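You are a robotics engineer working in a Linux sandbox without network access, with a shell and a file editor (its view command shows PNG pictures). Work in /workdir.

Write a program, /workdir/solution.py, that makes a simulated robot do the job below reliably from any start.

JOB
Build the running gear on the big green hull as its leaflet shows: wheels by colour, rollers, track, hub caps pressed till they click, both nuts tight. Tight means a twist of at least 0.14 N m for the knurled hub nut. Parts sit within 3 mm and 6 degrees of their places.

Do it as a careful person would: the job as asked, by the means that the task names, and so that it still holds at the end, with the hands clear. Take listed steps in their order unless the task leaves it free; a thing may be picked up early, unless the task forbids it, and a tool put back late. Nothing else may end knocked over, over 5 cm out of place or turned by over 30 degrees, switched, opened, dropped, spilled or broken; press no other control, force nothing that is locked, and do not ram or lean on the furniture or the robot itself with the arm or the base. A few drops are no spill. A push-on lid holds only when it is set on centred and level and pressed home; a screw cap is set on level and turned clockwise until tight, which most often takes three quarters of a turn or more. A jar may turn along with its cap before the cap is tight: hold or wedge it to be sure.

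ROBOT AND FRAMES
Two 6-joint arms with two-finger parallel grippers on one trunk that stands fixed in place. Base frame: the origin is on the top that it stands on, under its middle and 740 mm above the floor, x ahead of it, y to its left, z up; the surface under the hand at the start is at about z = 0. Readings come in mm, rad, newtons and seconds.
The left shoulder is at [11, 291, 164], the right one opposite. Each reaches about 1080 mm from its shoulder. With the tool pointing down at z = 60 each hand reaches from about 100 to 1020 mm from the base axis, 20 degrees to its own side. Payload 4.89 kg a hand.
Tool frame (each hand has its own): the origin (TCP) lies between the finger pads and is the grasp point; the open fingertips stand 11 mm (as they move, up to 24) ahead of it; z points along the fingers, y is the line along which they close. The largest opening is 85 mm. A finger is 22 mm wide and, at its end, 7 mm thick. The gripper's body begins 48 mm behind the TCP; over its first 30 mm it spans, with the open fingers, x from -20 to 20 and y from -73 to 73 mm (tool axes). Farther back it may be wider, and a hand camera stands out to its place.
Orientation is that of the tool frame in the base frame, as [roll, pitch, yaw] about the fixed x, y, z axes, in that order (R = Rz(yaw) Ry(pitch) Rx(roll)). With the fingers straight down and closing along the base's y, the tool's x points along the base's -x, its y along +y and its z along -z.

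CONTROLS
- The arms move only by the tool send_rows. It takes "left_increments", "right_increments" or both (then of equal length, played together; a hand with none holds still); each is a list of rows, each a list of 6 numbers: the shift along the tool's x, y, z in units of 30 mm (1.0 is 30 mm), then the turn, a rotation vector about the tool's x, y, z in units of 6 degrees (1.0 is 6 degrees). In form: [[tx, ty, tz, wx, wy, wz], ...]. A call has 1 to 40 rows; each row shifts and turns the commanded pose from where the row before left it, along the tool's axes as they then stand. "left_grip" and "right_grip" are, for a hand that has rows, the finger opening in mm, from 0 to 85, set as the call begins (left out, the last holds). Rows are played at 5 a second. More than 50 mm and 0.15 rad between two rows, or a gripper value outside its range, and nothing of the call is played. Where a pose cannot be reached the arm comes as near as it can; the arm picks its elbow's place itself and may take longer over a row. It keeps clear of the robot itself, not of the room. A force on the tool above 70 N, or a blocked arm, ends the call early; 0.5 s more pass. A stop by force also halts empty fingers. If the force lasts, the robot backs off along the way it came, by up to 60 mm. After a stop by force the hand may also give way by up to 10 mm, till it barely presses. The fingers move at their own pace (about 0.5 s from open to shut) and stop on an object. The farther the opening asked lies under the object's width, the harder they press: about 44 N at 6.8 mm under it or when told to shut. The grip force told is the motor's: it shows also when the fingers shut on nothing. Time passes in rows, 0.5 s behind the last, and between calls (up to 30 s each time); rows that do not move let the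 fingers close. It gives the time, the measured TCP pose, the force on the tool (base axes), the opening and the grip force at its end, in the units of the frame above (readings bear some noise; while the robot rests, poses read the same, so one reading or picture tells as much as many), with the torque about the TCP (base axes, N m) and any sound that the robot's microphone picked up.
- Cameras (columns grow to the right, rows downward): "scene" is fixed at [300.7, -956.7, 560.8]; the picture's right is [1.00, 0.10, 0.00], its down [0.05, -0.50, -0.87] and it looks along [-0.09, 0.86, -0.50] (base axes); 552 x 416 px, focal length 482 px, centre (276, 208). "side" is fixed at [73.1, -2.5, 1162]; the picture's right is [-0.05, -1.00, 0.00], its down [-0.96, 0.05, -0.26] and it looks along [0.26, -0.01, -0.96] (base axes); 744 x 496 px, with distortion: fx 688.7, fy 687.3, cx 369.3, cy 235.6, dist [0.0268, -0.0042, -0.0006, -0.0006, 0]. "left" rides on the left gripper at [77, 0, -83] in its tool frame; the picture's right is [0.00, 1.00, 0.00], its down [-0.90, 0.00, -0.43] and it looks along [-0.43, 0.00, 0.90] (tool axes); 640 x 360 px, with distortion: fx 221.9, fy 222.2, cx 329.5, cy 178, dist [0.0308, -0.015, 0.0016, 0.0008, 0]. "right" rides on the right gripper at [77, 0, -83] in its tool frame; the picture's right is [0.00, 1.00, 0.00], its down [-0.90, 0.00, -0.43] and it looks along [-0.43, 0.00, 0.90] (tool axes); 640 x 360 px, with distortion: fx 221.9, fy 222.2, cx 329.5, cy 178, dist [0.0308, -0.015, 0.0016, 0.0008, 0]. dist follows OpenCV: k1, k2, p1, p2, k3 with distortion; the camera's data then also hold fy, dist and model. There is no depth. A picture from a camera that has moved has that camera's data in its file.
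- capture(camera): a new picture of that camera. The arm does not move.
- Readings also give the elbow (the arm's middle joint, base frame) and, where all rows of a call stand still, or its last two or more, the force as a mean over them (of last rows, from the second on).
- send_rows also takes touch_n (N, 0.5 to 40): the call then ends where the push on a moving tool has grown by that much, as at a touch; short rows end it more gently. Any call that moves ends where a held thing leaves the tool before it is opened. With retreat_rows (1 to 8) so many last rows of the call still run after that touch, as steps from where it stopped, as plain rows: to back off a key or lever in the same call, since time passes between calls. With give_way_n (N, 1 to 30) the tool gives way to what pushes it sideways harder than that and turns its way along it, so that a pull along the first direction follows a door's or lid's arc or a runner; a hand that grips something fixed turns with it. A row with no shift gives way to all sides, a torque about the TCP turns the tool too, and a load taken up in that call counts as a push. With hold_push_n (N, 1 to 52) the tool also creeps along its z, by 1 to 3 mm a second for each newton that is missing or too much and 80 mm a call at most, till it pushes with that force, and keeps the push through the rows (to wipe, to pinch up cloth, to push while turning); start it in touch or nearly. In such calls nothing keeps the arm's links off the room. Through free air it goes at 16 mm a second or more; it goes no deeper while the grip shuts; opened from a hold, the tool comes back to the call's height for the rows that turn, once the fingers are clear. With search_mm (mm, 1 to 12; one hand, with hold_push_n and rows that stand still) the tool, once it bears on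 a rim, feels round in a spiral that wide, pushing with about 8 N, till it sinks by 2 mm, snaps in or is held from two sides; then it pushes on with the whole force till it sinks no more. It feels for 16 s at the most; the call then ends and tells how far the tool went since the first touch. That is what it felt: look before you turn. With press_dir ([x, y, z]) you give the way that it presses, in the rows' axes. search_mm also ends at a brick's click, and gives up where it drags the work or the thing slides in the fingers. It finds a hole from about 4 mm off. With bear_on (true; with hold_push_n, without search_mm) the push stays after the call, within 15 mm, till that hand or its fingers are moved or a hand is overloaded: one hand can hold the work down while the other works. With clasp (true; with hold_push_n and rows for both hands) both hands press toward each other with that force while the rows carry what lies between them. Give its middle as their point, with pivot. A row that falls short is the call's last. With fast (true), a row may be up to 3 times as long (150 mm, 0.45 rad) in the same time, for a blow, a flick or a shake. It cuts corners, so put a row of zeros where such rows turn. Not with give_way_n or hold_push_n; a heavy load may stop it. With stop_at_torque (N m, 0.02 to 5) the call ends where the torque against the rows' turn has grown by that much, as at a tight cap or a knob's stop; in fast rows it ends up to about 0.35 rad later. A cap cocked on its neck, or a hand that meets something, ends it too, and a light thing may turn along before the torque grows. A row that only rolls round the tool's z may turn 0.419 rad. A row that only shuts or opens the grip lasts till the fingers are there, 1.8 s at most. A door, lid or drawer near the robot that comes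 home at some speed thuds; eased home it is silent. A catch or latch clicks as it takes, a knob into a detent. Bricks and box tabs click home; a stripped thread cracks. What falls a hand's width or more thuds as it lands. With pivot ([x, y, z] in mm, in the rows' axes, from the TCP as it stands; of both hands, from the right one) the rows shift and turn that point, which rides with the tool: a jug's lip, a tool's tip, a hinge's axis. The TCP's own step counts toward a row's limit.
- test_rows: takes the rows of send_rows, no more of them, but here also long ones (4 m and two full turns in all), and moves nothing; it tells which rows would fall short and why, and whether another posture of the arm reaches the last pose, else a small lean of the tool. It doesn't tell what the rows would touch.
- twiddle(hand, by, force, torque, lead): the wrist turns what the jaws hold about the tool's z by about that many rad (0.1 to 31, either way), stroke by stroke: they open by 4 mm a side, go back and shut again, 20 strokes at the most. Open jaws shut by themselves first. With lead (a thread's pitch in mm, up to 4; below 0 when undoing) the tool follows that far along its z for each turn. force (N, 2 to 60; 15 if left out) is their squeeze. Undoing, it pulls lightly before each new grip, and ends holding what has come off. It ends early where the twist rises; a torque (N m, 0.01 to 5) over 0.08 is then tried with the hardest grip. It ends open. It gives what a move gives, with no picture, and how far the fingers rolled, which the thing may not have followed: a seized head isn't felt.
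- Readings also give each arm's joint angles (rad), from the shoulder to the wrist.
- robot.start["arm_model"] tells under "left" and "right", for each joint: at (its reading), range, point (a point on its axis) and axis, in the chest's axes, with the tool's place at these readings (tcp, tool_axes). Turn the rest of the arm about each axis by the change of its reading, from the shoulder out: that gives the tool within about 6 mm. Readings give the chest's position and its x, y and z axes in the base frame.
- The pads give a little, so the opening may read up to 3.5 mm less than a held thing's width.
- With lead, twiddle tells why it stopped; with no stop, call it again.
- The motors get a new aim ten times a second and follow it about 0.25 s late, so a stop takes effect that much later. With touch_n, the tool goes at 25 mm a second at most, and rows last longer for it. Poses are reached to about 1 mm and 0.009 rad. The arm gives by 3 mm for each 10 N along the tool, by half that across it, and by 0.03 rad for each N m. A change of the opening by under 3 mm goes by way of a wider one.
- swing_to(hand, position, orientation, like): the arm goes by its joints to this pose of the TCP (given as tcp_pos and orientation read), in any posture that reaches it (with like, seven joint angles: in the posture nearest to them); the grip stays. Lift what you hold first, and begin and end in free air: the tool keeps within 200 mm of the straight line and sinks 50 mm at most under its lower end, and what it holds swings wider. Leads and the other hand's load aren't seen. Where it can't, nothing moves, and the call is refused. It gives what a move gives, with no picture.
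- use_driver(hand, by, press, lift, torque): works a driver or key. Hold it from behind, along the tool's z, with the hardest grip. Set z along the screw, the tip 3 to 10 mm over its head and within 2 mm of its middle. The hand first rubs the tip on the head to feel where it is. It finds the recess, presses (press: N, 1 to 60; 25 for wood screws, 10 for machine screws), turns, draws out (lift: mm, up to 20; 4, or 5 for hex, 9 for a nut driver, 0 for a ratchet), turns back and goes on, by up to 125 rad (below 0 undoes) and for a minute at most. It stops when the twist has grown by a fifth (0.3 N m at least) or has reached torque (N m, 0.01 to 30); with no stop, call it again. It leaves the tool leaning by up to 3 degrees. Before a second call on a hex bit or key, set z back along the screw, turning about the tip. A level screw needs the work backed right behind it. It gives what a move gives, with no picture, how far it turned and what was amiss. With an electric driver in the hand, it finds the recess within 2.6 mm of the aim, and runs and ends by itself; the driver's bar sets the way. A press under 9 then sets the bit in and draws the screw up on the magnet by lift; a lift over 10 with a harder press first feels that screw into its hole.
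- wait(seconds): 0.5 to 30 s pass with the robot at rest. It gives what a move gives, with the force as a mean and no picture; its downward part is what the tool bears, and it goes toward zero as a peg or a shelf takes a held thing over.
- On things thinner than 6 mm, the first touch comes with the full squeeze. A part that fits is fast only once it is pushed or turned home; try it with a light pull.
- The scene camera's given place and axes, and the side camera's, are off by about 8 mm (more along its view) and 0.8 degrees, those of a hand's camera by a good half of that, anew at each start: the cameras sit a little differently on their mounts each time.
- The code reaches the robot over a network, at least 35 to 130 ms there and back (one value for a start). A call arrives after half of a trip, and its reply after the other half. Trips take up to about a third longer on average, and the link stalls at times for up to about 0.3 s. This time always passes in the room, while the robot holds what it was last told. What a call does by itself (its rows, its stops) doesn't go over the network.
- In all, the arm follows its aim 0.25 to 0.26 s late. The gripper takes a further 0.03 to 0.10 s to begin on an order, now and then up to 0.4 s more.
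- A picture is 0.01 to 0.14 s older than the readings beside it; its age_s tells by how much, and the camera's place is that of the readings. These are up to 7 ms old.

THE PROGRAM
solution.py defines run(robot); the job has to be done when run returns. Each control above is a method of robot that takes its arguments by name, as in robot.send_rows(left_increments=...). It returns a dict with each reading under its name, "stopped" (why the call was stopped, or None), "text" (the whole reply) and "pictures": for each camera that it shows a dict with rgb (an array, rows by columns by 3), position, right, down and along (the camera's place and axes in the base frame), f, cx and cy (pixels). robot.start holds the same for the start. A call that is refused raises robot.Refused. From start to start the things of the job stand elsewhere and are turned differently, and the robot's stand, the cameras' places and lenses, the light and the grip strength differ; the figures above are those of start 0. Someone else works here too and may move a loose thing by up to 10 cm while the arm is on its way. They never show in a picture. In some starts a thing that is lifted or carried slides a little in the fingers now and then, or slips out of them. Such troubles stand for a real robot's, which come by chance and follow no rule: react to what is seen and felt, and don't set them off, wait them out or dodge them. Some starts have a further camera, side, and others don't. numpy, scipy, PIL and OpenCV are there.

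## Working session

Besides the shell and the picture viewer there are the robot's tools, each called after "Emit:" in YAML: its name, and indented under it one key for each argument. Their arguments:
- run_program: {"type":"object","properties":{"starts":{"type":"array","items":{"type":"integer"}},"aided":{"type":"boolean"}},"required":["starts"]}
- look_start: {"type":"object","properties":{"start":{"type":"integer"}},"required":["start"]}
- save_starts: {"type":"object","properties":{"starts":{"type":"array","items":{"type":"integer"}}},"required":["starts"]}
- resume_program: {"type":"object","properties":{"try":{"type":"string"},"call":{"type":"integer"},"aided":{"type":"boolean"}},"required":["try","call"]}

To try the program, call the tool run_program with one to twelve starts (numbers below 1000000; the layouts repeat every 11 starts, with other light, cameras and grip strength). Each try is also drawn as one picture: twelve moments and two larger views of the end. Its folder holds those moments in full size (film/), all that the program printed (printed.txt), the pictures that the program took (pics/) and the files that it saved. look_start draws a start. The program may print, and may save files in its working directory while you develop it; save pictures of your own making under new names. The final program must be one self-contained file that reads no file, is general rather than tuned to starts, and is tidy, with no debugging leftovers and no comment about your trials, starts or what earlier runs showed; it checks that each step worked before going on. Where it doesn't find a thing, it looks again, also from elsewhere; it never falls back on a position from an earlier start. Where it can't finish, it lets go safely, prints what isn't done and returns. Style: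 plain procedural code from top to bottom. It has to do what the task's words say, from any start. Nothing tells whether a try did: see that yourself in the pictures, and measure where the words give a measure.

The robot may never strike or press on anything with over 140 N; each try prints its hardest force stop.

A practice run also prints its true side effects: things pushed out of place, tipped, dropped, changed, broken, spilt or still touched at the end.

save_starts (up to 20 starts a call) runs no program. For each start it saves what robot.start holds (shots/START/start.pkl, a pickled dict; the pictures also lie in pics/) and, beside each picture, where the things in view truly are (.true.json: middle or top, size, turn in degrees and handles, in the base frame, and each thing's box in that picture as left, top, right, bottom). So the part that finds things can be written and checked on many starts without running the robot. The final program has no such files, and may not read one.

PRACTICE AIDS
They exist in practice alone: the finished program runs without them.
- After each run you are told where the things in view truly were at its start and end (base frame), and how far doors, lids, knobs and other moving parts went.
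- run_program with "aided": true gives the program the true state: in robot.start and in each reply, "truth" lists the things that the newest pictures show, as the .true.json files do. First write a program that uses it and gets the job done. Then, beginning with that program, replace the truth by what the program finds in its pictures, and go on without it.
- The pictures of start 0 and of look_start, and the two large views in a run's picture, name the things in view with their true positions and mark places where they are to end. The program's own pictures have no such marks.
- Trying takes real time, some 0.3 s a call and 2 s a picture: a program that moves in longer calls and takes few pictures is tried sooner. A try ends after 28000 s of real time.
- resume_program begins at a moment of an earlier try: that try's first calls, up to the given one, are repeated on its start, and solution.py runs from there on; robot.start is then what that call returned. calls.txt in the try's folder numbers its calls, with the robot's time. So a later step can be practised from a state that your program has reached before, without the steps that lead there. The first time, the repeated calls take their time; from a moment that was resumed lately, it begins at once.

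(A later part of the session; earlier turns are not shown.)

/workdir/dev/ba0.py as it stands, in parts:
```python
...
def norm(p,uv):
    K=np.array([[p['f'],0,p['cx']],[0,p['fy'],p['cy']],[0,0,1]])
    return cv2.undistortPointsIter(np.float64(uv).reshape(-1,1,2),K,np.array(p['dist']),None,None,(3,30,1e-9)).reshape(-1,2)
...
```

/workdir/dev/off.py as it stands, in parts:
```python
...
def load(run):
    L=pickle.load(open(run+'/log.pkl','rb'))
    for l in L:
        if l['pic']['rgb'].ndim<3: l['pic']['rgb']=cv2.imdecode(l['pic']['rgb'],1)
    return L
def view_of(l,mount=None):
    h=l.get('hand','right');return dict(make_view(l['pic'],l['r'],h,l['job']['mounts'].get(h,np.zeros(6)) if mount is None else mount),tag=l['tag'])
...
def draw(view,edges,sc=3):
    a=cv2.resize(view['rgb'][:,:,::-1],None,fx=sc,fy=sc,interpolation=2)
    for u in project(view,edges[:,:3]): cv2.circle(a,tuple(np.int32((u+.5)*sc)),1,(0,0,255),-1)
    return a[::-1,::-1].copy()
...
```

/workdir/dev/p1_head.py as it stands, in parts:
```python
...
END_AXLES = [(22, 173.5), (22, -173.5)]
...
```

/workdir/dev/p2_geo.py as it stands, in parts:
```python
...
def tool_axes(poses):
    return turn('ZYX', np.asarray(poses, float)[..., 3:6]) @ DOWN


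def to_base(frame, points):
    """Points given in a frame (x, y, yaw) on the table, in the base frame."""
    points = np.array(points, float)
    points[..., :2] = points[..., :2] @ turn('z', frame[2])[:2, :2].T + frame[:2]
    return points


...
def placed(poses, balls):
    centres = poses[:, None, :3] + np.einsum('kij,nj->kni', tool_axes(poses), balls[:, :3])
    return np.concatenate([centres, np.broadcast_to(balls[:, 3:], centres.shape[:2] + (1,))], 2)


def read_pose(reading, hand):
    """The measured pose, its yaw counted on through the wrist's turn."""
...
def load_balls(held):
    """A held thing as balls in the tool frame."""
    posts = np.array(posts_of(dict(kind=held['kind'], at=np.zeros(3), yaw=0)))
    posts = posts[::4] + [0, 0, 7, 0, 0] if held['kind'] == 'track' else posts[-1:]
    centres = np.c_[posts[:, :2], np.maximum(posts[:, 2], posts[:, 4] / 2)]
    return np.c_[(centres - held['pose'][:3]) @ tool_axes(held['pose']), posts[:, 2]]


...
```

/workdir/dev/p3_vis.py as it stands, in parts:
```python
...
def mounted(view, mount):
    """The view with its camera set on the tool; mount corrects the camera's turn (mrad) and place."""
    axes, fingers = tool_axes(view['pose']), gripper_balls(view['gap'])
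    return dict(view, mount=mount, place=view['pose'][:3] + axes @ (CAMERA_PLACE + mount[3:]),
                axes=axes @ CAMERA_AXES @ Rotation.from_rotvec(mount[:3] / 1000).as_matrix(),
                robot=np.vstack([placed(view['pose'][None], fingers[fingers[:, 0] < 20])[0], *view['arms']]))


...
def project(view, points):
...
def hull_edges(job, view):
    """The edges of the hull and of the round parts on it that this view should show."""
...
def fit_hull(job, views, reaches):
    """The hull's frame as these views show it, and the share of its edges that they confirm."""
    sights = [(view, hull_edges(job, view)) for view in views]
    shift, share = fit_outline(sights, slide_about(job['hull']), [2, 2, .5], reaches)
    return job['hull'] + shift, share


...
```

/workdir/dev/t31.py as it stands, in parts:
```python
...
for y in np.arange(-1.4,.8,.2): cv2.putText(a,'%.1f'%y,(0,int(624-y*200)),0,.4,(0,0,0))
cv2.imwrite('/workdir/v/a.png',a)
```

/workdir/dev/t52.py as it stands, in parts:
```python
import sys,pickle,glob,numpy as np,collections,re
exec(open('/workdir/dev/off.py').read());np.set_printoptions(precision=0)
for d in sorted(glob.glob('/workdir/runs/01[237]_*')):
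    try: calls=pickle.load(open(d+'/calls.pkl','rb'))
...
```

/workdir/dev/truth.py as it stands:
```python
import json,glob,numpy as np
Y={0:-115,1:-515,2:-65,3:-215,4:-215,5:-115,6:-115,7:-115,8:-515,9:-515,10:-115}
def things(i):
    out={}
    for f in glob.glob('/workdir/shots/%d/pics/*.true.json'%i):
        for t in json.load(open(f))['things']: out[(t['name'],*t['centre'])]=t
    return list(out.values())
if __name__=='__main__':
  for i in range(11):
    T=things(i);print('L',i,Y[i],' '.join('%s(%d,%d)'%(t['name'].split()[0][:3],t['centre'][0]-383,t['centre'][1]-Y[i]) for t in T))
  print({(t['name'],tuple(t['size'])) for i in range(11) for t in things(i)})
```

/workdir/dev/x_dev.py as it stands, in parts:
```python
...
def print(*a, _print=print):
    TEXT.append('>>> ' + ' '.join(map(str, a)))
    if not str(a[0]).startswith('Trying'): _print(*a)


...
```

```bash
cd /workdir && cat dev/p3_vis.py | sed -n 260,460p
```

```text
# ---------------------------------------------------------------- finding loose parts

def table_plan(job, view):
    """The view drawn down onto the table: its tint against the bare table, how unlike it that is, what is in sight."""
    eye = view['place']
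    step = max(.7, eye[2] / 280)
    low, high = job['bench'][:2] + TABLE[0], job['bench'][:2] + TABLE[1]
    low, high = np.maximum(low + 3, eye[:2] - 1.3 * eye[2] - 40), np.minimum(high - 3, eye[:2] + 1.3 * eye[2] + 40)
    xs, ys = (low[k] + step * np.arange(max(3, int((high[k] - low[k]) / step / 3)) * 3) for k in (0, 1))
    grid = np.dstack([*np.meshgrid(xs, ys, indexing='ij'), np.zeros((len(xs), len(ys)))])
    pixels = project(view, grid)
    light = np.log(sample(view['rgb'], pixels).astype(np.float32) + 4)
    coarse = grid[1::3, 1::3].reshape(-1, 3)
    free = in_picture(view, pixels[1::3, 1::3], 3).ravel()
    free[free] = ~(behind_furniture(job, eye, coarse[free], 2) | behind_balls(view['robot'], eye, coarse[free], 2)
                   | behind_blocks(np.array([[-23, 46, -197, 197, 140, 186, 0]]), to_frame(job['hull'], eye),
                                   to_frame(job['hull'], coarse[free]), 0))
    free = free.reshape(len(xs) // 3, len(ys) // 3)
    bare = light[1::3, 1::3]
    blueness = bare[..., 2] - bare[..., 0]
    plain = free & (blueness > .08) & (blueness < .55) & (bare[..., 1] > np.log(45))
    if plain.sum() < 50:
        return None
    usual = np.median(bare[plain], 0)
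    plain &= abs(blueness - usual[2] + usual[0]) < .12
    for width in (40, 20):
        weight = cv2.GaussianBlur(np.float32(plain), (0, 0), width / step / 3)[..., None]
        local = (cv2.GaussianBlur(bare * plain[..., None], (0, 0), width / step / 3) + .01 * usual) / (weight + .01)
        plain &= (bare - local).mean(2) > -.35
    tint = light - cv2.resize(np.float32(local), None, fx=3, fy=3)
    hue = np.hypot(tint[..., 2] - tint[..., 0], 1.5 * tint[..., 1] - .75 * (tint[..., 0] + tint[..., 2]))
    odd = np.clip(np.maximum((hue - .06) / .2, (-tint.mean(2) - .3) / .4), 0, 1)
    free = np.kron(free, np.ones((3, 3), bool))
    return dict(view=view, origin=low, step=step, tint=tint, odd=np.float32(odd * free), free=np.float32(free))


def plan_cells(plan, points):
    """The cells (column, row) of the plan at which these points appear."""
    eye = plan['view']['place']
    below = eye[:2] + (points[..., :2] - eye[:2]) * (eye[2] / (eye[2] - points[..., 2:]))
    return ((below - plan['origin']) / plan['step'])[..., ::-1]


def match_shape(plan, shape, spot):
    """Slides the silhouette of an upright part round a spot: the best match and the place of its foot."""
    angles, size = np.radians(np.arange(0, 360, 15)), int(62 / plan['step'])
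    middle = np.r_[spot, SHAPES[shape][-1][2] / 2]
    centre = plan_cells(plan, middle)
    rims = np.vstack([circle_edge([*spot, z], r, angles)[:, :3] for r, low, high in SHAPES[shape] for z in (low, high)])
    outline = plan_cells(plan, rims) - centre
    half = int(abs(outline).max() + 5 / plan['step'])
    inside = np.zeros((2 * half + 1,) * 2, np.uint8)
    cv2.fillConvexPoly(inside, cv2.convexHull(np.int32(np.round((outline + half) * 16))), 1, shift=4)
    depth, apart = (cv2.distanceTransform(m, cv2.DIST_L2, 3) * plan['step'] for m in (inside, 1 - inside))
    inner, rim = np.float32((depth > 1.2) * (1 + 3 * (depth < 5))), np.float32((apart > 1.2) & (apart < 5))
    size = 2 * (half + int(10 / plan['step'])) + 1
    odd, free = (cv2.getRectSubPix(plan[key], (size, size), tuple(map(float, centre))) for key in ('odd', 'free'))
    odd_in, free_in, odd_rim, free_rim = (cv2.matchTemplate(image, mask / mask.sum(), cv2.TM_CCORR)
                                          for mask in (inner, rim) for image in (odd, free))
    match = odd_in / np.maximum(free_in, .75) - odd_rim / np.maximum(free_rim, .1) - np.maximum(.6 - free_rim, 0)
    match = cv2.GaussianBlur(match, (0, 0), .8)
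    i, j = np.unravel_index(match.argmax(), match.shape)
    eye = plan['view']['place']
    return match[i, j], np.r_[spot + (np.array([i, j]) - len(match) // 2) * plan['step'] * (1 - middle[2] / eye[2]), 0]


def name_by_colour(shape, tint):
    """The kind of part that has this shape and this tint against the table, or None."""
    shade, warmth, green = tint.mean(), tint[0] - tint[2], tint[1] - (tint[0] + tint[2]) / 2
    if shape == 'wheel':
        if warmth < -.1:
            return 'idler'
        if green > .11 and green > .35 * warmth:
            return 'green wheel'
        if warmth > .5 and green < -.09:
            return 'drive wheel'
        if .42 < warmth < .9 and -.07 < green < .04:
            return 'tan wheel'
        return 'dark wheel' if warmth < .38 and shade < -.45 else None
    if shape == 'nut':
        return 'nut' if warmth > .65 and .05 < green < .35 * warmth else None
    if shape == 'cap':
        return 'cap' if .15 < warmth < .5 and shade > -.15 else None
    return 'roller' if warmth < .4 and shade < -.3 else None


def top_tint(plan, shape, at):
    radius, _, top = SHAPES[shape][-1]
    face = np.vstack([circle_edge(at + [0, 0, top], radius * k, np.radians(np.arange(0, 360, 20)))[:, :3]
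                      for k in (.55, .7, .8)])
    cells = plan_cells(plan, face)[None]
    return np.median(sample(plan['tint'], cells)[0], 0)


def see_parts(plan):
    """The round parts that stand on the table in this plan."""
    depth = cv2.distanceTransform(np.uint8(cv2.medianBlur(plan['odd'], 5) > .5), cv2.DIST_L2, 5) * plan['step']
    width = 2 * int(8 / plan['step']) + 1
    peaks = np.argwhere((depth >= cv2.dilate(depth, np.ones((width, width)))) & (depth > 3.5) & (depth < 34))
    eye, tried, parts = plan['view']['place'], [], []
    for i, j in peaks[np.argsort(-depth[tuple(peaks.T)])]:
        below = plan['origin'] + plan['step'] * np.array([i, j])
        if any(np.linalg.norm(below - other) < 10 for other in tried):
            continue
        tried.append(below)
        for shape in SHAPES:
            if .4 < depth[i, j] / SHAPES[shape][0][0] < 1.7:
                match, at = match_shape(plan, shape, below + (eye[:2] - below) * SHAPES[shape][-1][2] / 2 / eye[2])
                kind = name_by_colour(shape, top_tint(plan, shape, at)) if match > .55 else None
                if kind:
                    parts.append(dict(kind=kind, names=[kind], at=at, match=match, range=np.linalg.norm(at - eye)))
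    kept = []
    for part in sorted(parts, key=lambda part: -part['match']):
        if not any(overlap(part, other) for other in kept):
            kept.append(part)
    return kept


def overlap(a, b):
    reach = sum(WIDTH[SHAPE_OF[thing['kind']]] for thing in (a, b)) / 2
    return np.linalg.norm(a['at'][:2] - b['at'][:2]) < .8 * reach


def see_track(plan):
    """The track, if this plan shows most of it."""
    scale, eye = 2.5 / plan['step'], plan['view']['place']
    dark = plan['odd'] * (plan['tint'].mean(2) < -.45)
    dark = cv2.dilate(np.float32(dark), np.ones((2, 2)))
    dark = cv2.resize(dark, None, fx=1 / scale, fy=1 / scale, interpolation=cv2.INTER_AREA)
    grow, best = eye[2] / (eye[2] - TRACK_HEIGHT / 2), (0, None, None)
    lines = [(track_line(radius, 4)[0][:, :2], weight) for radius, weight in ((20.5, 1), (7, -.5), (34, -.5))]
    for yaw in np.arange(-90, 90, 1.5):
        stencil = np.zeros((181, 181), np.float32)
        for line, weight in lines:
            cells = np.int32(np.round(to_base(np.array([0, 0, yaw]), line) * grow / 2.5 + 90))
            np.add.at(stencil, tuple(cells.T), weight / len(cells))
        for flip in (0, 180):
            match = cv2.filter2D(dark, -1, stencil[::-1, ::-1].copy() if flip else stencil, borderType=0)
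            i, j = np.unravel_index(match.argmax(), match.shape)
            if match[i, j] > best[0]:
                best = (match[i, j], plan['origin'] + (np.array([i, j]) + .5) * 2.5 - plan['step'] / 2, yaw + flip)
    match, below, yaw = best
    if match < .45:
        return None
    at = np.r_[eye[:2] + (below - eye[:2]) / grow, 0]
    return dict(kind='track', at=at, yaw=yaw, match=match, range=np.linalg.norm(at - eye))


def track_edges(thing, view):
    """Of each stretch of the track, the foot of the side that faces the camera and the top of the other side."""
    frame, edges = np.r_[thing['at'][:2], thing['yaw']], []
    for radius, outward in ((TRACK_OUTSIDE, 1), (TRACK_INSIDE, -1)):
        points, along = track_line(radius, 4)
        normal = outward * along[:, [1, 0, 2]] * [1, -1, 0]
        facing = ((to_frame(frame, view['place']) - points) * normal).sum(1) > 0
        points[:, 2] = thing['at'][2] + np.where(facing, 0, TRACK_HEIGHT)
        edges.append(np.c_[to_base(frame, points), to_base(frame * [0, 0, 1], along)])
    return np.vstack(edges)


def thing_edges(thing, view):
    if thing['kind'] == 'track':
        return in_sight(view, track_edges(thing, view))
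    edges = in_sight(view, round_edges(SHAPE_OF[thing['kind']], thing['at'], view['place']))
    if thing['kind'] == 'drive wheel':
        edges = edges[edges[:, 2] > thing['at'][2] + 1]
    return edges[~behind_posts(posts_of(thing)[-1], view['place'], edges[:, :3], -.5)]


def measure(job, thing, views, reaches=(3, 1.5, 1.5)):
    """The thing at the place that its edges show, and the share of the edges that were met."""
    sights = []
    for view in views:
        edges = thing_edges(thing, view)
        sights.append((view, edges[~behind_furniture(job, view['place'], edges[:, :3], 1)]))
    is_track = thing['kind'] == 'track'
    shift, share = fit_outline(sights, slide_about(thing['at']), [3, 3, 1 if is_track else .01], reaches)
    moved = dict(thing, at=thing['at'] + [*shift[:2], 0])
    return dict(moved, yaw=thing['yaw'] + shift[2]) if is_track else moved, share




def fit_held(held, view, spread, reaches):
    """The tool's pose in the held thing's frame as the view shows it, and the share of the edges that were met."""
    pose = held['pose']
    view = mounted(dict(view, pose=pose, arms=[]), view['mount'])

    def move(shift, points):
        return (points - pose[:3] - shift[:3]) @ tool_axes(pose + shift) @ tool_axes(pose).T + pose[:3]

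    edges = thing_edges(dict(kind=held['kind'], at=np.zeros(3), yaw=0), view)
    shift, share = fit_outline([(view, edges)], move, spread, reaches)
    return pose + shift, share
```

```bash
cd /workdir && cat dev/p2_geo.py; cat dev/off.py dev/lg.py
```

```text
# ---------------------------------------------------------------- geometry

def unit(v):
    return v / np.maximum(np.linalg.norm(v, axis=-1, keepdims=True), 1e-9)


def wrap(degrees):
    return (degrees + 180) % 360 - 180


def all_of(*values):
    """Every combination of the values, one to a row."""
    return np.stack(np.meshgrid(*values, indexing='ij'), -1).reshape(-1, len(values)).astype(float)


def turn(axis, degrees):
    return Rotation.from_euler(axis, degrees, degrees=True).as_matrix()


def tool_axes(poses):
    return turn('ZYX', np.asarray(poses, float)[..., 3:6]) @ DOWN


def to_base(frame, points):
    """Points given in a frame (x, y, yaw) on the table, in the base frame."""
    points = np.array(points, float)
    points[..., :2] = points[..., :2] @ turn('z', frame[2])[:2, :2].T + frame[:2]
    return points


def to_frame(frame, points):
    points = np.array(points, float)
    points[..., :2] = (points[..., :2] - frame[:2]) @ turn('z', frame[2])[:2, :2]
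    return points


def track_line(radius, spacing):
    """Points and directions along the track at this distance from the axles, about the track's middle."""
    corners = np.array([END_AXLES[1], END_AXLES[0], ROAD_AXLES[0], ROAD_AXLES[-1]]) - TRACK_MIDDLE
    angles = np.radians(np.arange(-1e-3, 360, 1.))
    normals = np.c_[np.cos(angles), np.sin(angles)]
    loop = corners[(normals @ corners.T).argmax(1)] + radius * normals
    length = np.r_[0, np.cumsum(np.linalg.norm(np.diff(loop, axis=0), axis=1))]
    at = np.arange(0, length[-1], spacing)
    points, ahead = (np.c_[np.interp(s, length, loop[:, 0]), np.interp(s, length, loop[:, 1]), 0 * s]
                     for s in (at, at + .2))
    return points, unit(ahead - points)


def posts_of(thing):
    """A thing as upright cylinders: x, y, radius, bottom, top."""
    shape, (x, y, z) = SHAPE_OF[thing['kind']], thing['at']
    if shape == 'track':
        points = to_base(np.array([x, y, thing['yaw']]), track_line(TRACK_OUTSIDE, 5)[0])
        return [[px, py, 2, z, z + TRACK_HEIGHT] for px, py, _ in points]
    return [[x, y, radius, z + low, z + high] for radius, low, high in SHAPES[shape]]


def hull_posts(job):
    """The hull's pins and collars and what is fitted on them."""
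    posts = []
    for places, collar, top in ((ROAD_AXLES + END_AXLES, 9, AXLE_TOP), (ROLLER_PINS, 5, PIN_TOP)):
        for x, y in to_base(job['hull'], places):
            posts += [[x, y, 2.5, COLLAR_TOP, top - .5], [x, y, collar, HULL_TOP, COLLAR_TOP]]
    for step in job['fitted']:
        posts += posts_of(at_home(job, step))
    return posts


def at_home(job, step):
    kind, place, height = step
    return dict(kind=kind, at=to_base(job['hull'], [*place, height]), yaw=job['hull'][2])


def block_distance(blocks, points):
    """Signed distance of points to the nearest of the blocks."""
    x, y, z = (points[..., k, None] for k in range(3))
    x = x - blocks[:, 6] * z
    dx = np.maximum(blocks[:, 0] - x, x - blocks[:, 1]) / np.hypot(1, blocks[:, 6])
    dy = np.maximum(blocks[:, 2] - y, y - blocks[:, 3])
    dz = np.maximum(blocks[:, 4] - z, z - blocks[:, 5])
    outside = np.sqrt(np.maximum(dx, 0) ** 2 + np.maximum(dy, 0) ** 2 + np.maximum(dz, 0) ** 2)
    return (outside + np.minimum(np.maximum(np.maximum(dx, dy), dz), 0)).min(-1)


def furniture_distance(job, points):
    distance = block_distance(CAMERA_POST, points)
    if job['hull'] is not None:
        distance = np.minimum(distance, block_distance(HULL_BLOCKS, to_frame(job['hull'], points)))
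        distance = np.minimum(distance, block_distance(BENCH_BLOCKS, to_frame(job['bench'], points)))
    return distance


def post_distance(posts, points):
    across = np.hypot(points[..., 0, None] - posts[:, 0], points[..., 1, None] - posts[:, 1]) - posts[:, 2]
    along = np.maximum(posts[:, 3] - points[..., 2, None], points[..., 2, None] - posts[:, 4])
    outside = np.hypot(np.maximum(across, 0), np.maximum(along, 0))
    return (outside + np.minimum(np.maximum(across, along), 0)).min(-1, initial=99)


# ---------------------------------------------------------------- the robot's body

def fingertip(gap):
    """How far the fingertips stand ahead of the TCP at this opening."""
    return np.sqrt(57.5 ** 2 - (gap / 2 - 5.5) ** 2) - 33


def gripper_balls(gap):
    """The gripper and its camera as balls in the tool frame: x, y, z, radius."""
    tip, half = fingertip(gap), gap / 2
    finger = [[x, half + 3.5, tip - back, 3.5] for x in (-8, 0, 8) for back in (3.5, 18, 33)]
    finger += [[x, half + 9.5, tip - back, 4] for x in (-5, 5) for back in (9, 20, 32)]
    knuckle = 56 + gap / 6 - gap ** 2 / 900, -63 - .28 * gap
    for side in (-1, 1):
        finger += [[8 * side, half + 16, tip - 46, 6.5]]
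        finger += list(np.linspace([9 * side, half + 26.2, tip - 51, 7], [9 * side, *knuckle, 6.5], 7))
        finger += list(np.linspace([9 * side, half + 8, tip - 46, 7], [12 * side, 13, -78, 8], 3))
    body = [[28 * np.cos(a), 28 * np.sin(a), -110, 10] for a in np.radians(np.arange(0, 360, 45))]
    body += [[0, 0, z, 39] for z in (-135, -165, -195)] + [[0, 0, -68, 19], [48, 0, -117, 8], [63, 0, -110, 8]]
    body += [[81 + x, y, -100 + z, 7] for x, z in ((9.5, -3), (3, 9), (-9, 3), (-3, -9)) for y in (-9, 0, 9)]
    body += [[-44, y, z, 10] for y in (-9, 9) for z in (-95, -112)]
    return np.vstack([finger, np.array(finger) * [1, -1, 1, 1], body])


def arm_balls(hand, poses):
    """For each pose: the balls of forearm and wrist, those of foot and upper arm, and the reserve of reach."""
    mirror = np.array([1, MIRROR[hand], 1])
    axes, up = tool_axes(poses) * mirror[:, None], np.array([0, 0, 1.])
    foot, along = np.r_[ARM_FOOT['right'], 0], axes[:, :, 2]
    wrist3 = poses[:, :3] * mirror - 242 * along
    out = wrist3 - foot
    radius = np.hypot(out[:, 0], out[:, 1])
    pan = np.arctan2(out[:, 1], out[:, 0]) - np.arcsin(134 / np.maximum(radius, 134))
    ahead, side = np.c_[np.cos(pan), np.sin(pan), 0 * pan], np.c_[-np.sin(pan), np.cos(pan), 0 * pan]
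    link = unit(np.cross(along, side))
    wrist2 = wrist3 - 100 * link
    wrist1, root = wrist2 - 127 * side, foot + 164 * up
    far, high = ((wrist1 - root) * ahead).sum(1), wrist1[:, 2] - 164
    span = np.hypot(far, high)
    lift = np.arctan2(high, far) + np.arccos(np.clip((425 ** 2 - 392 ** 2 + span ** 2) / (850 * span), -1, 1))
    upper = 425 * (np.cos(lift)[:, None] * ahead + np.sin(lift)[:, None] * up)
    shoulder, elbow = root + 138 * side, root + upper + 7 * side
    nominal = np.degrees(pan) - poses[:, 3] * mirror[1]
    spin = np.degrees(np.arctan2((axes[:, :, 0] * np.cross(link, along)).sum(1), -(axes[:, :, 0] * link).sum(1)))
    spin = nominal + wrap(spin - nominal)
    reserve = np.min([radius - 170, 800 - span, span - 150, 170 - abs(spin), 120 - abs(np.degrees(pan)),
                      72 - np.degrees(np.arcsin(abs((along * side).sum(1))))], axis=0)

    def chain(*rods):
        balls = [np.c_[(a + (b - a) * s) * mirror, np.full(len(poses), r)]
                 for a, b, r, count in rods for s in np.linspace(0, 1, count)]
        return np.stack(balls, 1)

    outer = chain((wrist3 - 28 * along, wrist3, 46, 2), (wrist2 - 28 * link, wrist3 - 40 * link, 46, 3),
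                  (wrist1 - 32 * side, wrist2 - 45 * side, 51, 3), (wrist1, elbow, 45, 9))
    inner = chain((foot + 30 * up + 0 * side, foot + 90 * up + 0 * side, 85, 2), (root + 0 * side, shoulder + 15 * side, 64, 4),
                  (shoulder, shoulder + upper, 50, 9), (elbow, shoulder + upper + 15 * side, 62, 3))
    return outer, inner, reserve


def within_reach(points, others, reach):
    """Which points lie this near the box round the others."""
    low, high = others.min(0, initial=np.inf) - reach, others.max(0, initial=-np.inf) + reach
    return ((points > low) & (points < high)).all(-1)


def ball_distance(balls, others):
    """For each pose, the least distance between two sets of balls."""
    a, b = balls[..., :3], others[..., :3]
    square = (a * a).sum(2)[:, :, None] + (b * b).sum(2)[:, None] - 2 * a @ b.transpose(0, 2, 1)
    return (np.sqrt(abs(square)) - balls[:, :, None, 3] - others[:, None, :, 3]).min((1, 2))


def placed(poses, balls):
    centres = poses[:, None, :3] + np.einsum('kij,nj->kni', tool_axes(poses), balls[:, :3])
    return np.concatenate([centres, np.broadcast_to(balls[:, 3:], centres.shape[:2] + (1,))], 2)


def read_pose(reading, hand):
    """The measured pose, its yaw counted on through the wrist's turn."""
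    axes = turn('xyz', np.degrees(reading[hand + '_orientation']))
    yaw, pitch, roll = Rotation.from_matrix(axes @ DOWN).as_euler('ZYX', degrees=True)
    joints = np.degrees(reading[hand + '_joint angles'])
    by_joints = (joints[0] - joints[-1]) * MIRROR[hand]
    return np.r_[reading[hand + '_tcp_pos'], by_joints + wrap(yaw - by_joints), pitch, roll]


def rest_pose(job, hand):
    """Where an arm waits, turned away from the work."""
    if hand == 'right':
        return np.array([330, -720, 420, 0, 0, 0.])
    wall = job['bench'][1] + TABLE[1, 1] if job['hull'] is not None else 520
    return np.array([400, min(wall - 280, 640), 420, 0, 0, 0.])


def load_balls(held):
    """A held thing as balls in the tool frame."""
    posts = np.array(posts_of(dict(kind=held['kind'], at=np.zeros(3), yaw=0)))
    posts = posts[::4] + [0, 0, 7, 0, 0] if held['kind'] == 'track' else posts[-1:]
    centres = np.c_[posts[:, :2], np.maximum(posts[:, 2], posts[:, 4] / 2)]
    return np.c_[(centres - held['pose'][:3]) @ tool_axes(held['pose']), posts[:, 2]]


def clearance(job, hand, poses, gap, aim=None, held=None):
    """The least room round the arm and what it holds at each pose; below zero where it collides or cannot reach."""
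    poses = np.atleast_2d(np.array(poses, float))
    if len(poses) > 200:
        return np.concatenate([clearance(job, hand, half, gap, aim, held) for half in np.array_split(poses, 2)])
    outer, inner, reserve = arm_balls(hand, poses)
    room = np.where(reserve > 0, 99., reserve - 99)
    poses, outer, inner = poses[reserve > 0], outer[reserve > 0], inner[reserve > 0]
    if not len(poses):
        return room
    gripper = placed(poses, gripper_balls(gap))
    bulk = np.concatenate([gripper[:, gripper[0, :, 3] >= 8], outer], 1)
    least = (bulk[..., 2] - bulk[..., 3]).min(1)
    if held:
        gripper = np.concatenate([gripper, placed(poses, load_balls(held))], 1)
    moving = np.concatenate([gripper, outer], 1)
    least = np.minimum(least, (furniture_distance(job, moving[..., :3]) - moving[..., 3]).min(1))
    least = np.minimum(least, ball_distance(moving[:, :-12], inner) - 10)
    other = read_pose(job['now'], OTHER[hand]) if hand == job['hand'] else rest_pose(job, OTHER[hand])
    other = np.concatenate([placed(other[None], gripper_balls(85)), *arm_balls(OTHER[hand], other[None])[:2]], 1)
    least = np.minimum(least, ball_distance(moving, other) - 20)
    loose = [post for thing in job['loose'] if thing is not aim for post in posts_of(thing)]
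    loose += [np.subtract(post, [0, 0, 4, 0, 4]) for post in (posts_of(aim) if aim else []) if post[4] - post[3] > 5]
    for posts in (loose, hull_posts(job) if job['hull'] is not None else []):
        posts = np.reshape(posts, (-1, 5))
        near = within_reach(moving[..., :3], posts[:, [0, 1, 4]], moving[..., 3:] + [45, 45, 30])
        if near.any():
            posts = posts[within_reach(posts[:, :2], moving[near][:, :2], 90)]
            apart = np.full(near.shape, 99.)
            apart[near] = post_distance(posts, moving[near][:, :3]) - moving[near][:, 3]
            least = np.minimum(least, apart.min(1))
    room[reserve > 0] = np.minimum(least, 99)
    return room


import sys,time,pickle,glob; sys.path.insert(0,'/workdir/dev')
exec(''.join(open(f).read() for f in sorted(glob.glob('/workdir/dev/p[0-9]_*.py'))))
from truth import *
np.set_printoptions(precision=2,suppress=True,linewidth=170)
K={'road':'wheel','idle':'idler','toot':'drive wheel','retu':'roller','hub ':'cap','moul':'track'}
def load(run):
    L=pickle.load(open(run+'/log.pkl','rb'))
    for l in L:
        if l['pic']['rgb'].ndim<3: l['pic']['rgb']=cv2.imdecode(l['pic']['rgb'],1)
    return L
def view_of(l,mount=None):
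    h=l.get('hand','right');return dict(make_view(l['pic'],l['r'],h,l['job']['mounts'].get(h,np.zeros(6)) if mount is None else mount),tag=l['tag'])
def views_of(run,mount=None): return [view_of(l,mount) for l in load(run)]
def mkjob(i,loose=False):
    job=dict(hull=np.array([383.,Y[i],0]),bench=np.array([383.,Y[i],0]),fitted=[],loose=[],hand=None,held=None,blocked=[])
    if loose:
        col=iter(['dark wheel','green wheel','tan wheel']*2)
        job['loose']=[dict(kind=K[t['name'][:4]] if t['name'][:4]!='road' else next(col),at=np.r_[t['centre'][:2],0.],yaw=t['yaw']+90) for t in things(i)]
    return job
def draw(view,edges,sc=3):
    a=cv2.resize(view['rgb'][:,:,::-1],None,fx=sc,fy=sc,interpolation=2)
    for u in project(view,edges[:,:3]): cv2.circle(a,tuple(np.int32((u+.5)*sc)),1,(0,0,255),-1)
    return a[::-1,::-1].copy()
M=pickle.load(open('/workdir/dev/mounts.pkl','rb'))
import sys,pickle,cv2,numpy as np
# lg.py run cols scale crop(x0,x1,y0,y1 in rotated picture) idx-or-tag...
L=pickle.load(open(sys.argv[1]+'/log.pkl','rb'));cols=int(sys.argv[2]);sc=float(sys.argv[3]);x0,x1,y0,y1=map(int,sys.argv[4].split(','))
sel=[]
for a in sys.argv[5:]:
    if a.isdigit(): sel.append(int(a))
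    elif a.replace(':','').isdigit(): sel+=list(range(*map(int,a.split(':'))))
    else: sel+=[i for i,l in enumerate(L) if a in l['tag']]
ims=[]
for i in sel:
    im=L[i]['pic']['rgb'];im=(im if im.ndim==3 else cv2.imdecode(im,1))[::-1,::-1,::-1];im=np.clip(im*(210/np.percentile(im,90)),0,255).astype(np.uint8)[y0:y1,x0:x1]
    im=cv2.resize(im,None,fx=sc,fy=sc,interpolation=2);cv2.putText(im,'%d %s'%(i,L[i]['tag']),(4,16),0,.55,(0,255,255),1);ims.append(im)
while len(ims)%cols: ims.append(ims[0]*0)
cv2.imwrite('v/a.png',np.vstack([np.hstack(ims[i:i+cols]) for i in range(0,len(ims),cols)]))
```

```bash
cd /workdir && cat > dev/t53.py <<'E'
import sys,pickle,numpy as np
exec(open('/workdir/dev/off.py').read())
# crops round the target in confirm pictures: run, kind, from call
ims=[]
for run,kind,n0 in [('017_start35','nut',580),('017_start42','nut',490),('017_start38','cap',490)]:
    L=load('/workdir/runs/'+run); c=0
    for i,l in enumerate(L):
        if l['tag']=='confirm' and l['n']>n0 and c<6:
            v=view_of(l); tip=v['pose'][:3]+tool_axes(v['pose'])[:,2]*80
            th=[t for t in l['job']['loose'] if t['kind']==kind]
            if not th: continue
            th=min(th,key=lambda t:np.linalg.norm(t['at']-tip)); u=project(v,th['at']+[0,0,5])
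            a=cv2.getRectSubPix(v['rgb'],(50,50),tuple(map(float,u)))[::-1,::-1,::-1]
            a=cv2.resize(np.clip(a*(200/np.percentile(a,90)),0,255).astype(np.uint8),None,fx=4,fy=4,interpolation=2); cv2.putText(a,'%s %d'%(run[-2:],l['n']),(2,14),0,.5,(0,0,255),1); ims.append(a); c+=1
    while len(ims)%6: ims.append(ims[0]*0)
cv2.imwrite('/workdir/v/a.png',np.vstack([np.hstack(ims[i:i+6]) for i in range(0,len(ims),6)]))
E
python3 dev/t53.py
```

```text
(no output)
```

View /workdir/v/a.png

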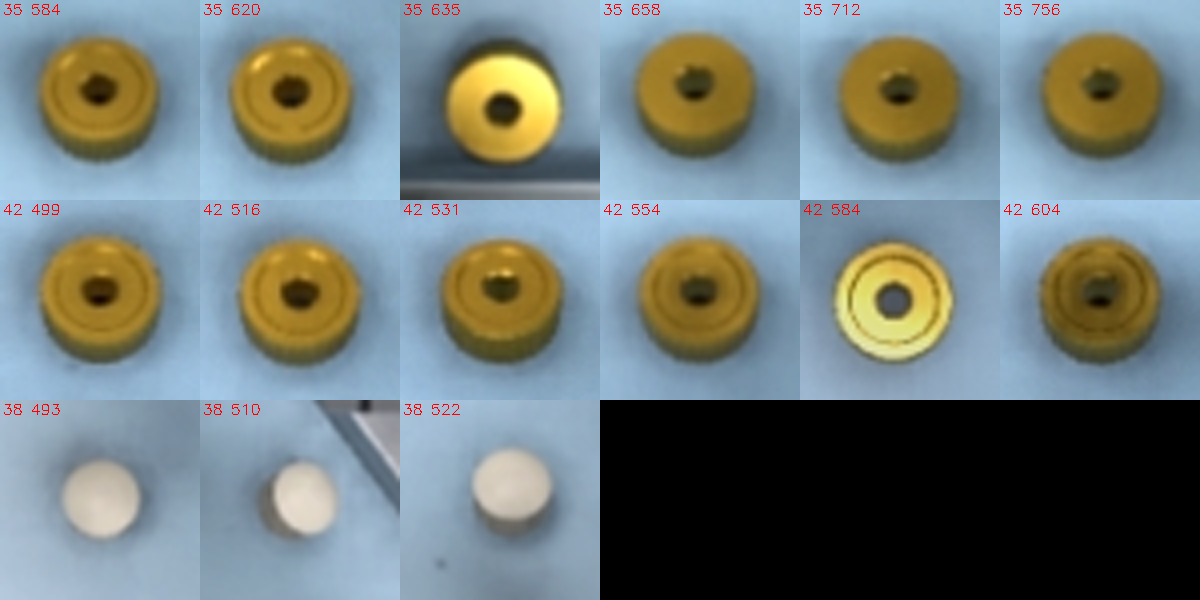

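```bash
cd /workdir && cat > dev/t54.py <<'E'
import sys,pickle,numpy as np,glob,re
exec(open('/workdir/dev/off.py').read());np.set_printoptions(precision=1)
for d in sorted(glob.glob('/workdir/runs/017_*')):
    s=int(d[-2:]); calls={c[0]:c for c in pickle.load(open(d+'/calls.pkl','rb'))}
    T=[l for l in open(d+'/log.txt').read().split('\n') if '   ! ' not in l]
    L=pickle.load(open(d+'/log.pkl','rb')); cnt=0
    for i,l in enumerate(T):
        if ' nut touch' in l and (s!=35 or cnt<1) and cnt<9:
            cnt+=1
            n=int(l.split()[0][1:]); k=int(l.split()[2]); foot=float(l.split('foot=')[1].split()[0])
            ov=[x for x in T[:i] if ' over ' in x][-1]; f=lambda key:np.array(ov.split(key+'=[')[1].split(']')[0].split(),float)
            j=[e for e in L if e['n']<n and e['tag']=='check_over_hull'][-1]['job']
            hull=j['hull']+f('dhull'); held=j['held']['pose']+f('dheld')
            out=[]
            for m in (n,n+1):
                p=read_pose(calls[m][3],'right'); at=p[:3]+tool_axes(p)@(-held[:3]@tool_axes(held))
                out.append((at-to_base(hull,[*END_AXLES[k-18],0]))[:2])
            true=np.array([405,Y[s%11]+END_AXLES[k-18][1]])
            p=read_pose(calls[n][3],'right')
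            print(s,k,'foot %.1f'%foot,'aim',out[0],out[1],'hullfit',to_base(hull,[*END_AXLES[k-18],0])[:2]-true,'held',held[:2],f('dheld')[:2],'tcp-true',p[:2]-true,'yaw %.0f'%p[3],'OK' if 'done' in T[i+3] else '')
E
python3 dev/t54.py | cut -c1-170
```

```text
33 18 foot 178.0 aim [-0.7  0.6] [-1.1 -1. ] hullfit [0.9 0.8] held [ 0.4 -0.1] [ 0.8 -0.1] tcp-true [0.  1.8] yaw 130 OK
33 19 foot 178.1 aim [-0.1 -0.3] [ 0.4 -1.8] hullfit [-1.2  0.5] held [ 0.1 -0.2] [-0.1 -0.2] tcp-true [-1.2  0.5] yaw 130 OK
34 18 foot 178.1 aim [-0.1 -0.5] [ 0.1 -0.5] hullfit [-0.9 -0.1] held [-0.2  0. ] [0.1 0. ] tcp-true [-0.8 -0.6] yaw 130 OK
34 19 foot 177.9 aim [-0.6  0.2] [-0.6 -1.4] hullfit [0.  0.2] held [-0.1  0. ] [0.1 0. ] tcp-true [-0.6  0.4] yaw 110 OK
35 18 foot 178.0 aim [ 0.1 -0. ] [ 0.5 -0.7] hullfit [-1.  -0.3] held [ 0.1 -0.2] [-0.2 -0.2] tcp-true [-0.8 -0.1] yaw 130 OK
36 18 foot 178.0 aim [-0.1  0.6] [ 0.8 -0.2] hullfit [-1.2 -0.1] held [ 0.4 -0.2] [ 0.  -0.2] tcp-true [-1.3  0.7] yaw 130 OK
36 19 foot 178.2 aim [-0.   0.3] [ 0.5 -1. ] hullfit [0.8 0.3] held [ 0.1 -0.2] [-0.2 -0.2] tcp-true [0.9 0.7] yaw 130 OK
37 18 foot 178.2 aim [-0.2  0.4] [ 1.1 -0.7] hullfit [-1.1 -0.6] held [ 0.1 -0.5] [-0.2 -0.5] tcp-true [-0.9  0.2] yaw 130 OK
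37 19 foot 178.6 aim [-0.3 -0. ] [ 0.7 -1.4] hullfit [-0.7  0.3] held [-0.  -0.5] [-0.  -0.5] tcp-true [-0.6  0.5] yaw 130 OK
38 18 foot 178.3 aim [-0.1 -0.3] [-0.  -1.3] hullfit [-0.5  0.9] held [-0.1  0.1] [-0.4  0.1] tcp-true [-0.6  0.5] yaw 130 OK
38 19 foot 178.2 aim [ 0.1 -0.1] [ 0.7 -1.6] hullfit [0.4 1.2] held [-0.6  0.1] [-0.6  0.1] tcp-true [0.8 0.7] yaw 130 OK
39 18 foot 177.9 aim [-0.7  0.2] [0.  0.5] hullfit [-0.4 -0.6] held [-0.3 -0.3] [ 0.1 -0.3] tcp-true [-0.7 -0.1] yaw 130 OK
39 19 foot 179.2 aim [ 0.  -1.5] [-0.6 -1.3] hullfit [-3.  -1.4] held [-0.3 -0.3] [ 0.1 -0.3] tcp-true [-2.5 -2.9] yaw 130 
39 19 foot 179.0 aim [1.  0.5] [0.9 0.1] hullfit [-3.3 -1.6] held [-0.5 -0.4] [-0.2 -0.1] tcp-true [-1.7 -1.3] yaw 130 
39 19 foot 178.9 aim [-0.3 -0.8] [-0.6 -0.5] hullfit [-3.2 -0.9] held [-0.5 -0.3] [-0.1  0.1] tcp-true [-2.9 -2. ] yaw 130 
39 19 foot 179.1 aim [-0.9  0.3] [-0.7 -0.6] hullfit [-3.1 -1.5] held [-0.6 -0.3] [-0.5 -0.3] tcp-true [-3.4 -1.4] yaw 130 
39 19 foot 178.8 aim [ 0.1 -0.1] [-0.2  0.4] hullfit [-3.5 -1. ] held [-1.1 -0.4] [-0.5 -0.1] tcp-true [-2.5 -1.7] yaw 130 
39 19 foot 178.9 aim [-0.2  1. ] [0.1 0.6] hullfit [-3.1 -1.3] held [-0.9 -0.3] [0.1 0.1] tcp-true [-2.5 -1. ] yaw 130 
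39 19 foot 179.6 aim [0.4 0. ] [1.  0.8] hullfit [-3.2 -1.1] held [-0.2 -0.3] [-0.4 -0.3] tcp-true [-2.3 -1.1] yaw 130 
39 19 foot 179.4 aim [0.3 0.2] [0.6 0.1] hullfit [-3.  -1.4] held [-0.5 -0.4] [-0.3 -0.1] tcp-true [-2.2 -1.5] yaw 130 
40 18 foot 178.0 aim [-0.2 -0.4] [-0.4 -1.2] hullfit [-0.3  0.3] held [0.4 0.3] [0.1 0.3] tcp-true [-1.1  0. ] yaw 130 OK
40 19 foot 178.4 aim [-0.6  0.2] [-0.9 -0.5] hullfit [0.3 0.4] held [-0.6  0.4] [-0.1  0.4] tcp-true [ 0.  -0.1] yaw 130 OK
41 18 foot 178.0 aim [-0.2  0.8] [ 0.4 -0.9] hullfit [-0.6  0. ] held [-0.6 -0.2] [-0.4 -0.2] tcp-true [-0.2  0.3] yaw 130 OK
41 19 foot 179.5 aim [-0.7  0. ] [-0.4  0.7] hullfit [-2.3  0.8] held [-0.  -0.1] [-0.7 -0.1] tcp-true [-2.8  1. ] yaw 110 
41 19 foot 179.9 aim [0.9 0.3] [ 0.9 -1.4] hullfit [-2.1  0.8] held [-0.2 -0.2] [-0.2 -0.1] tcp-true [-0.8  1.1] yaw 110 OK
42 18 foot 177.9 aim [-0.1 -0.2] [ 0.1 -0.2] hullfit [-0.5  0.1] held [-1.3 -0.3] [-0.9 -0.3] tcp-true [ 0.4 -1. ] yaw 130 OK
42 19 foot 179.5 aim [-0.5 -0.6] [-0.1 -0.3] hullfit [-2.4 -0.1] held [-0.5 -0.2] [-0.6 -0.2] tcp-true [-2.6 -1.1] yaw 110 
42 19 foot 179.1 aim [-0.  -0.3] [ 0.1 -0.2] hullfit [-2.2 -0.2] held [-0.7 -0.2] [-0.2  0. ] tcp-true [-1.8 -1.1] yaw 110 
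42 19 foot 179.0 aim [-0.9 -0.7] [-0.8  0.2] hullfit [-2.1 -0.1] held [-0.9 -0.2] [-0.2 -0. ] tcp-true [-2.4 -1.6] yaw 110 
42 19 foot 179.2 aim [ 0.4 -0. ] [0.2 0.3] hullfit [-2.2 -0.2] held [-0.1 -0.2] [-0.3 -0.2] tcp-true [-1.6 -0.4] yaw 110 
42 19 foot 177.6 aim [-0.6 -0.6] [ 0.1 -0.2] hullfit [-0.3 -0.1] held [-0.4 -0.4] [-0.2 -0.2] tcp-true [-0.5 -0.8] yaw 110 OK
43 18 foot 177.7 aim [-0.5  0.5] [-0.3 -0.3] hullfit [-0.1 -0. ] held [-0.9  0.1] [-0.6  0.1] tcp-true [-0.1 -0.4] yaw 130 OK
43 19 foot 178.2 aim [-0.6  0.3] [-0.4  0.1] hullfit [0.9 0.2] held [-1.1  0. ] [-0.6  0. ] tcp-true [ 1.1 -0.3] yaw 130 OK
44 18 foot 177.8 aim [0.2 0.4] [0.1 0. ] hullfit [-0.6 -1. ] held [-0.7 -0.2] [-0.4 -0.2] tcp-true [ 0.2 -1.1] yaw 130 OK
44 19 foot 178.1 aim [ 0.6 -0.5] [0.4 0.1] hullfit [-0.  -0.5] held [-0.8 -0.3] [-0.5 -0.3] tcp-true [ 1.3 -1.4] yaw 130 OK
```

```bash
cd /workdir && cat > dev/t55.py <<'E'
import sys,pickle,numpy as np
exec(open('/workdir/dev/off.py').read())
L=load('/workdir/runs/017_start39')
ls=[l for l in L if l['tag']=='check_over_hull' and len(l['job']['fitted'])==19]
l=ls[1]; job=l['job']; v=view_of(l); v['arms'].append(placed(v['pose'][None], load_balls(job['held']) + [0, 0, 0, 5])[0]); v=mounted(v,v['mount'])
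ims=[]
for h in (job['hull'],np.array([383,-115,0.])):
    hull,share=fit_hull(dict(job,hull=h),[v],(3,1.5,1.5)); print(h,hull,share,to_base(hull,[22,-173.5]))
    a=draw(v,hull_edges(dict(job,hull=hull),v),3); ims.append(a[150:800,350:1500])
cv2.imwrite('/workdir/v/a.png',np.vstack(ims))
E
python3 dev/t55.py; grep ' over ' runs/017_start39/log.txt | awk '$3>=16' | sed 's/ F\[.*g[0-9.]* / /' | cut -c1-120 | head -8; tail -3 runs/017_start39/log.txt
```

```text
[ 380.05 -116.33   -0.01] [ 379.48 -116.65    0.13] 0.5662650602409639 [ 401.89 -290.09]
[ 383. -115.    0.] [ 383.89 -115.49   -0.07] 0.5526315789473685 [ 405.68 -289.02]
c543 t778 16 cap over dhull=[ 0.2  0.3 -0.1] share=0.62 dheld=[-0.  -0.3  0.1  0.   0.  -0. ] met=0.88 
c571 t812 17 cap over dhull=[-0.5 -0.9  0.1] share=0.64 dheld=[-0.1 -0.2  0.2  0.   0.  -0. ] met=0.81 
c592 t844 18 nut over dhull=[ 0.5 -0.3 -0.2] share=0.64 dheld=[ 0.1 -0.3  0.4 -0.  -0.2 -0. ] met=0.74 
c629 t1020 19 nut over dhull=[-2.1 -0.9  0.1] share=0.57 dheld=[ 0.1 -0.3  0.3 -0.  -0.2 -0. ] met=0.82 
c641 t1043 19 nut over dhull=[-0.6 -0.3  0.1] share=0.57 dheld=[-0.2 -0.1  0.2 -0.  -0.1  0. ] met=0.85 
c649 t1061 19 nut over dhull=[ 0.2  0.7 -0.1] share=0.52 dheld=[-0.1  0.1  0.1  0.  -0.1  0. ] met=0.87 
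c680 t1116 19 nut over dhull=[ 0.2 -0.5 -0. ] share=0.56 dheld=[-0.5 -0.3  0.4 -0.  -0.2 -0. ] met=0.78 
c690 t1137 19 nut over dhull=[-0.3  0.4  0. ] share=0.58 dheld=[-0.5 -0.1  0.3 -0.  -0.1  0. ] met=0.80 
>>> The running gear is built.
hull [ 379.7 -116.5    0.1] bench [ 382.6 -114.7   -0. ]
real 3831 cpu 121 {'test_rows': 130, 'send_rows': 2268, 'capture': 225, 'twiddle': 997}
```

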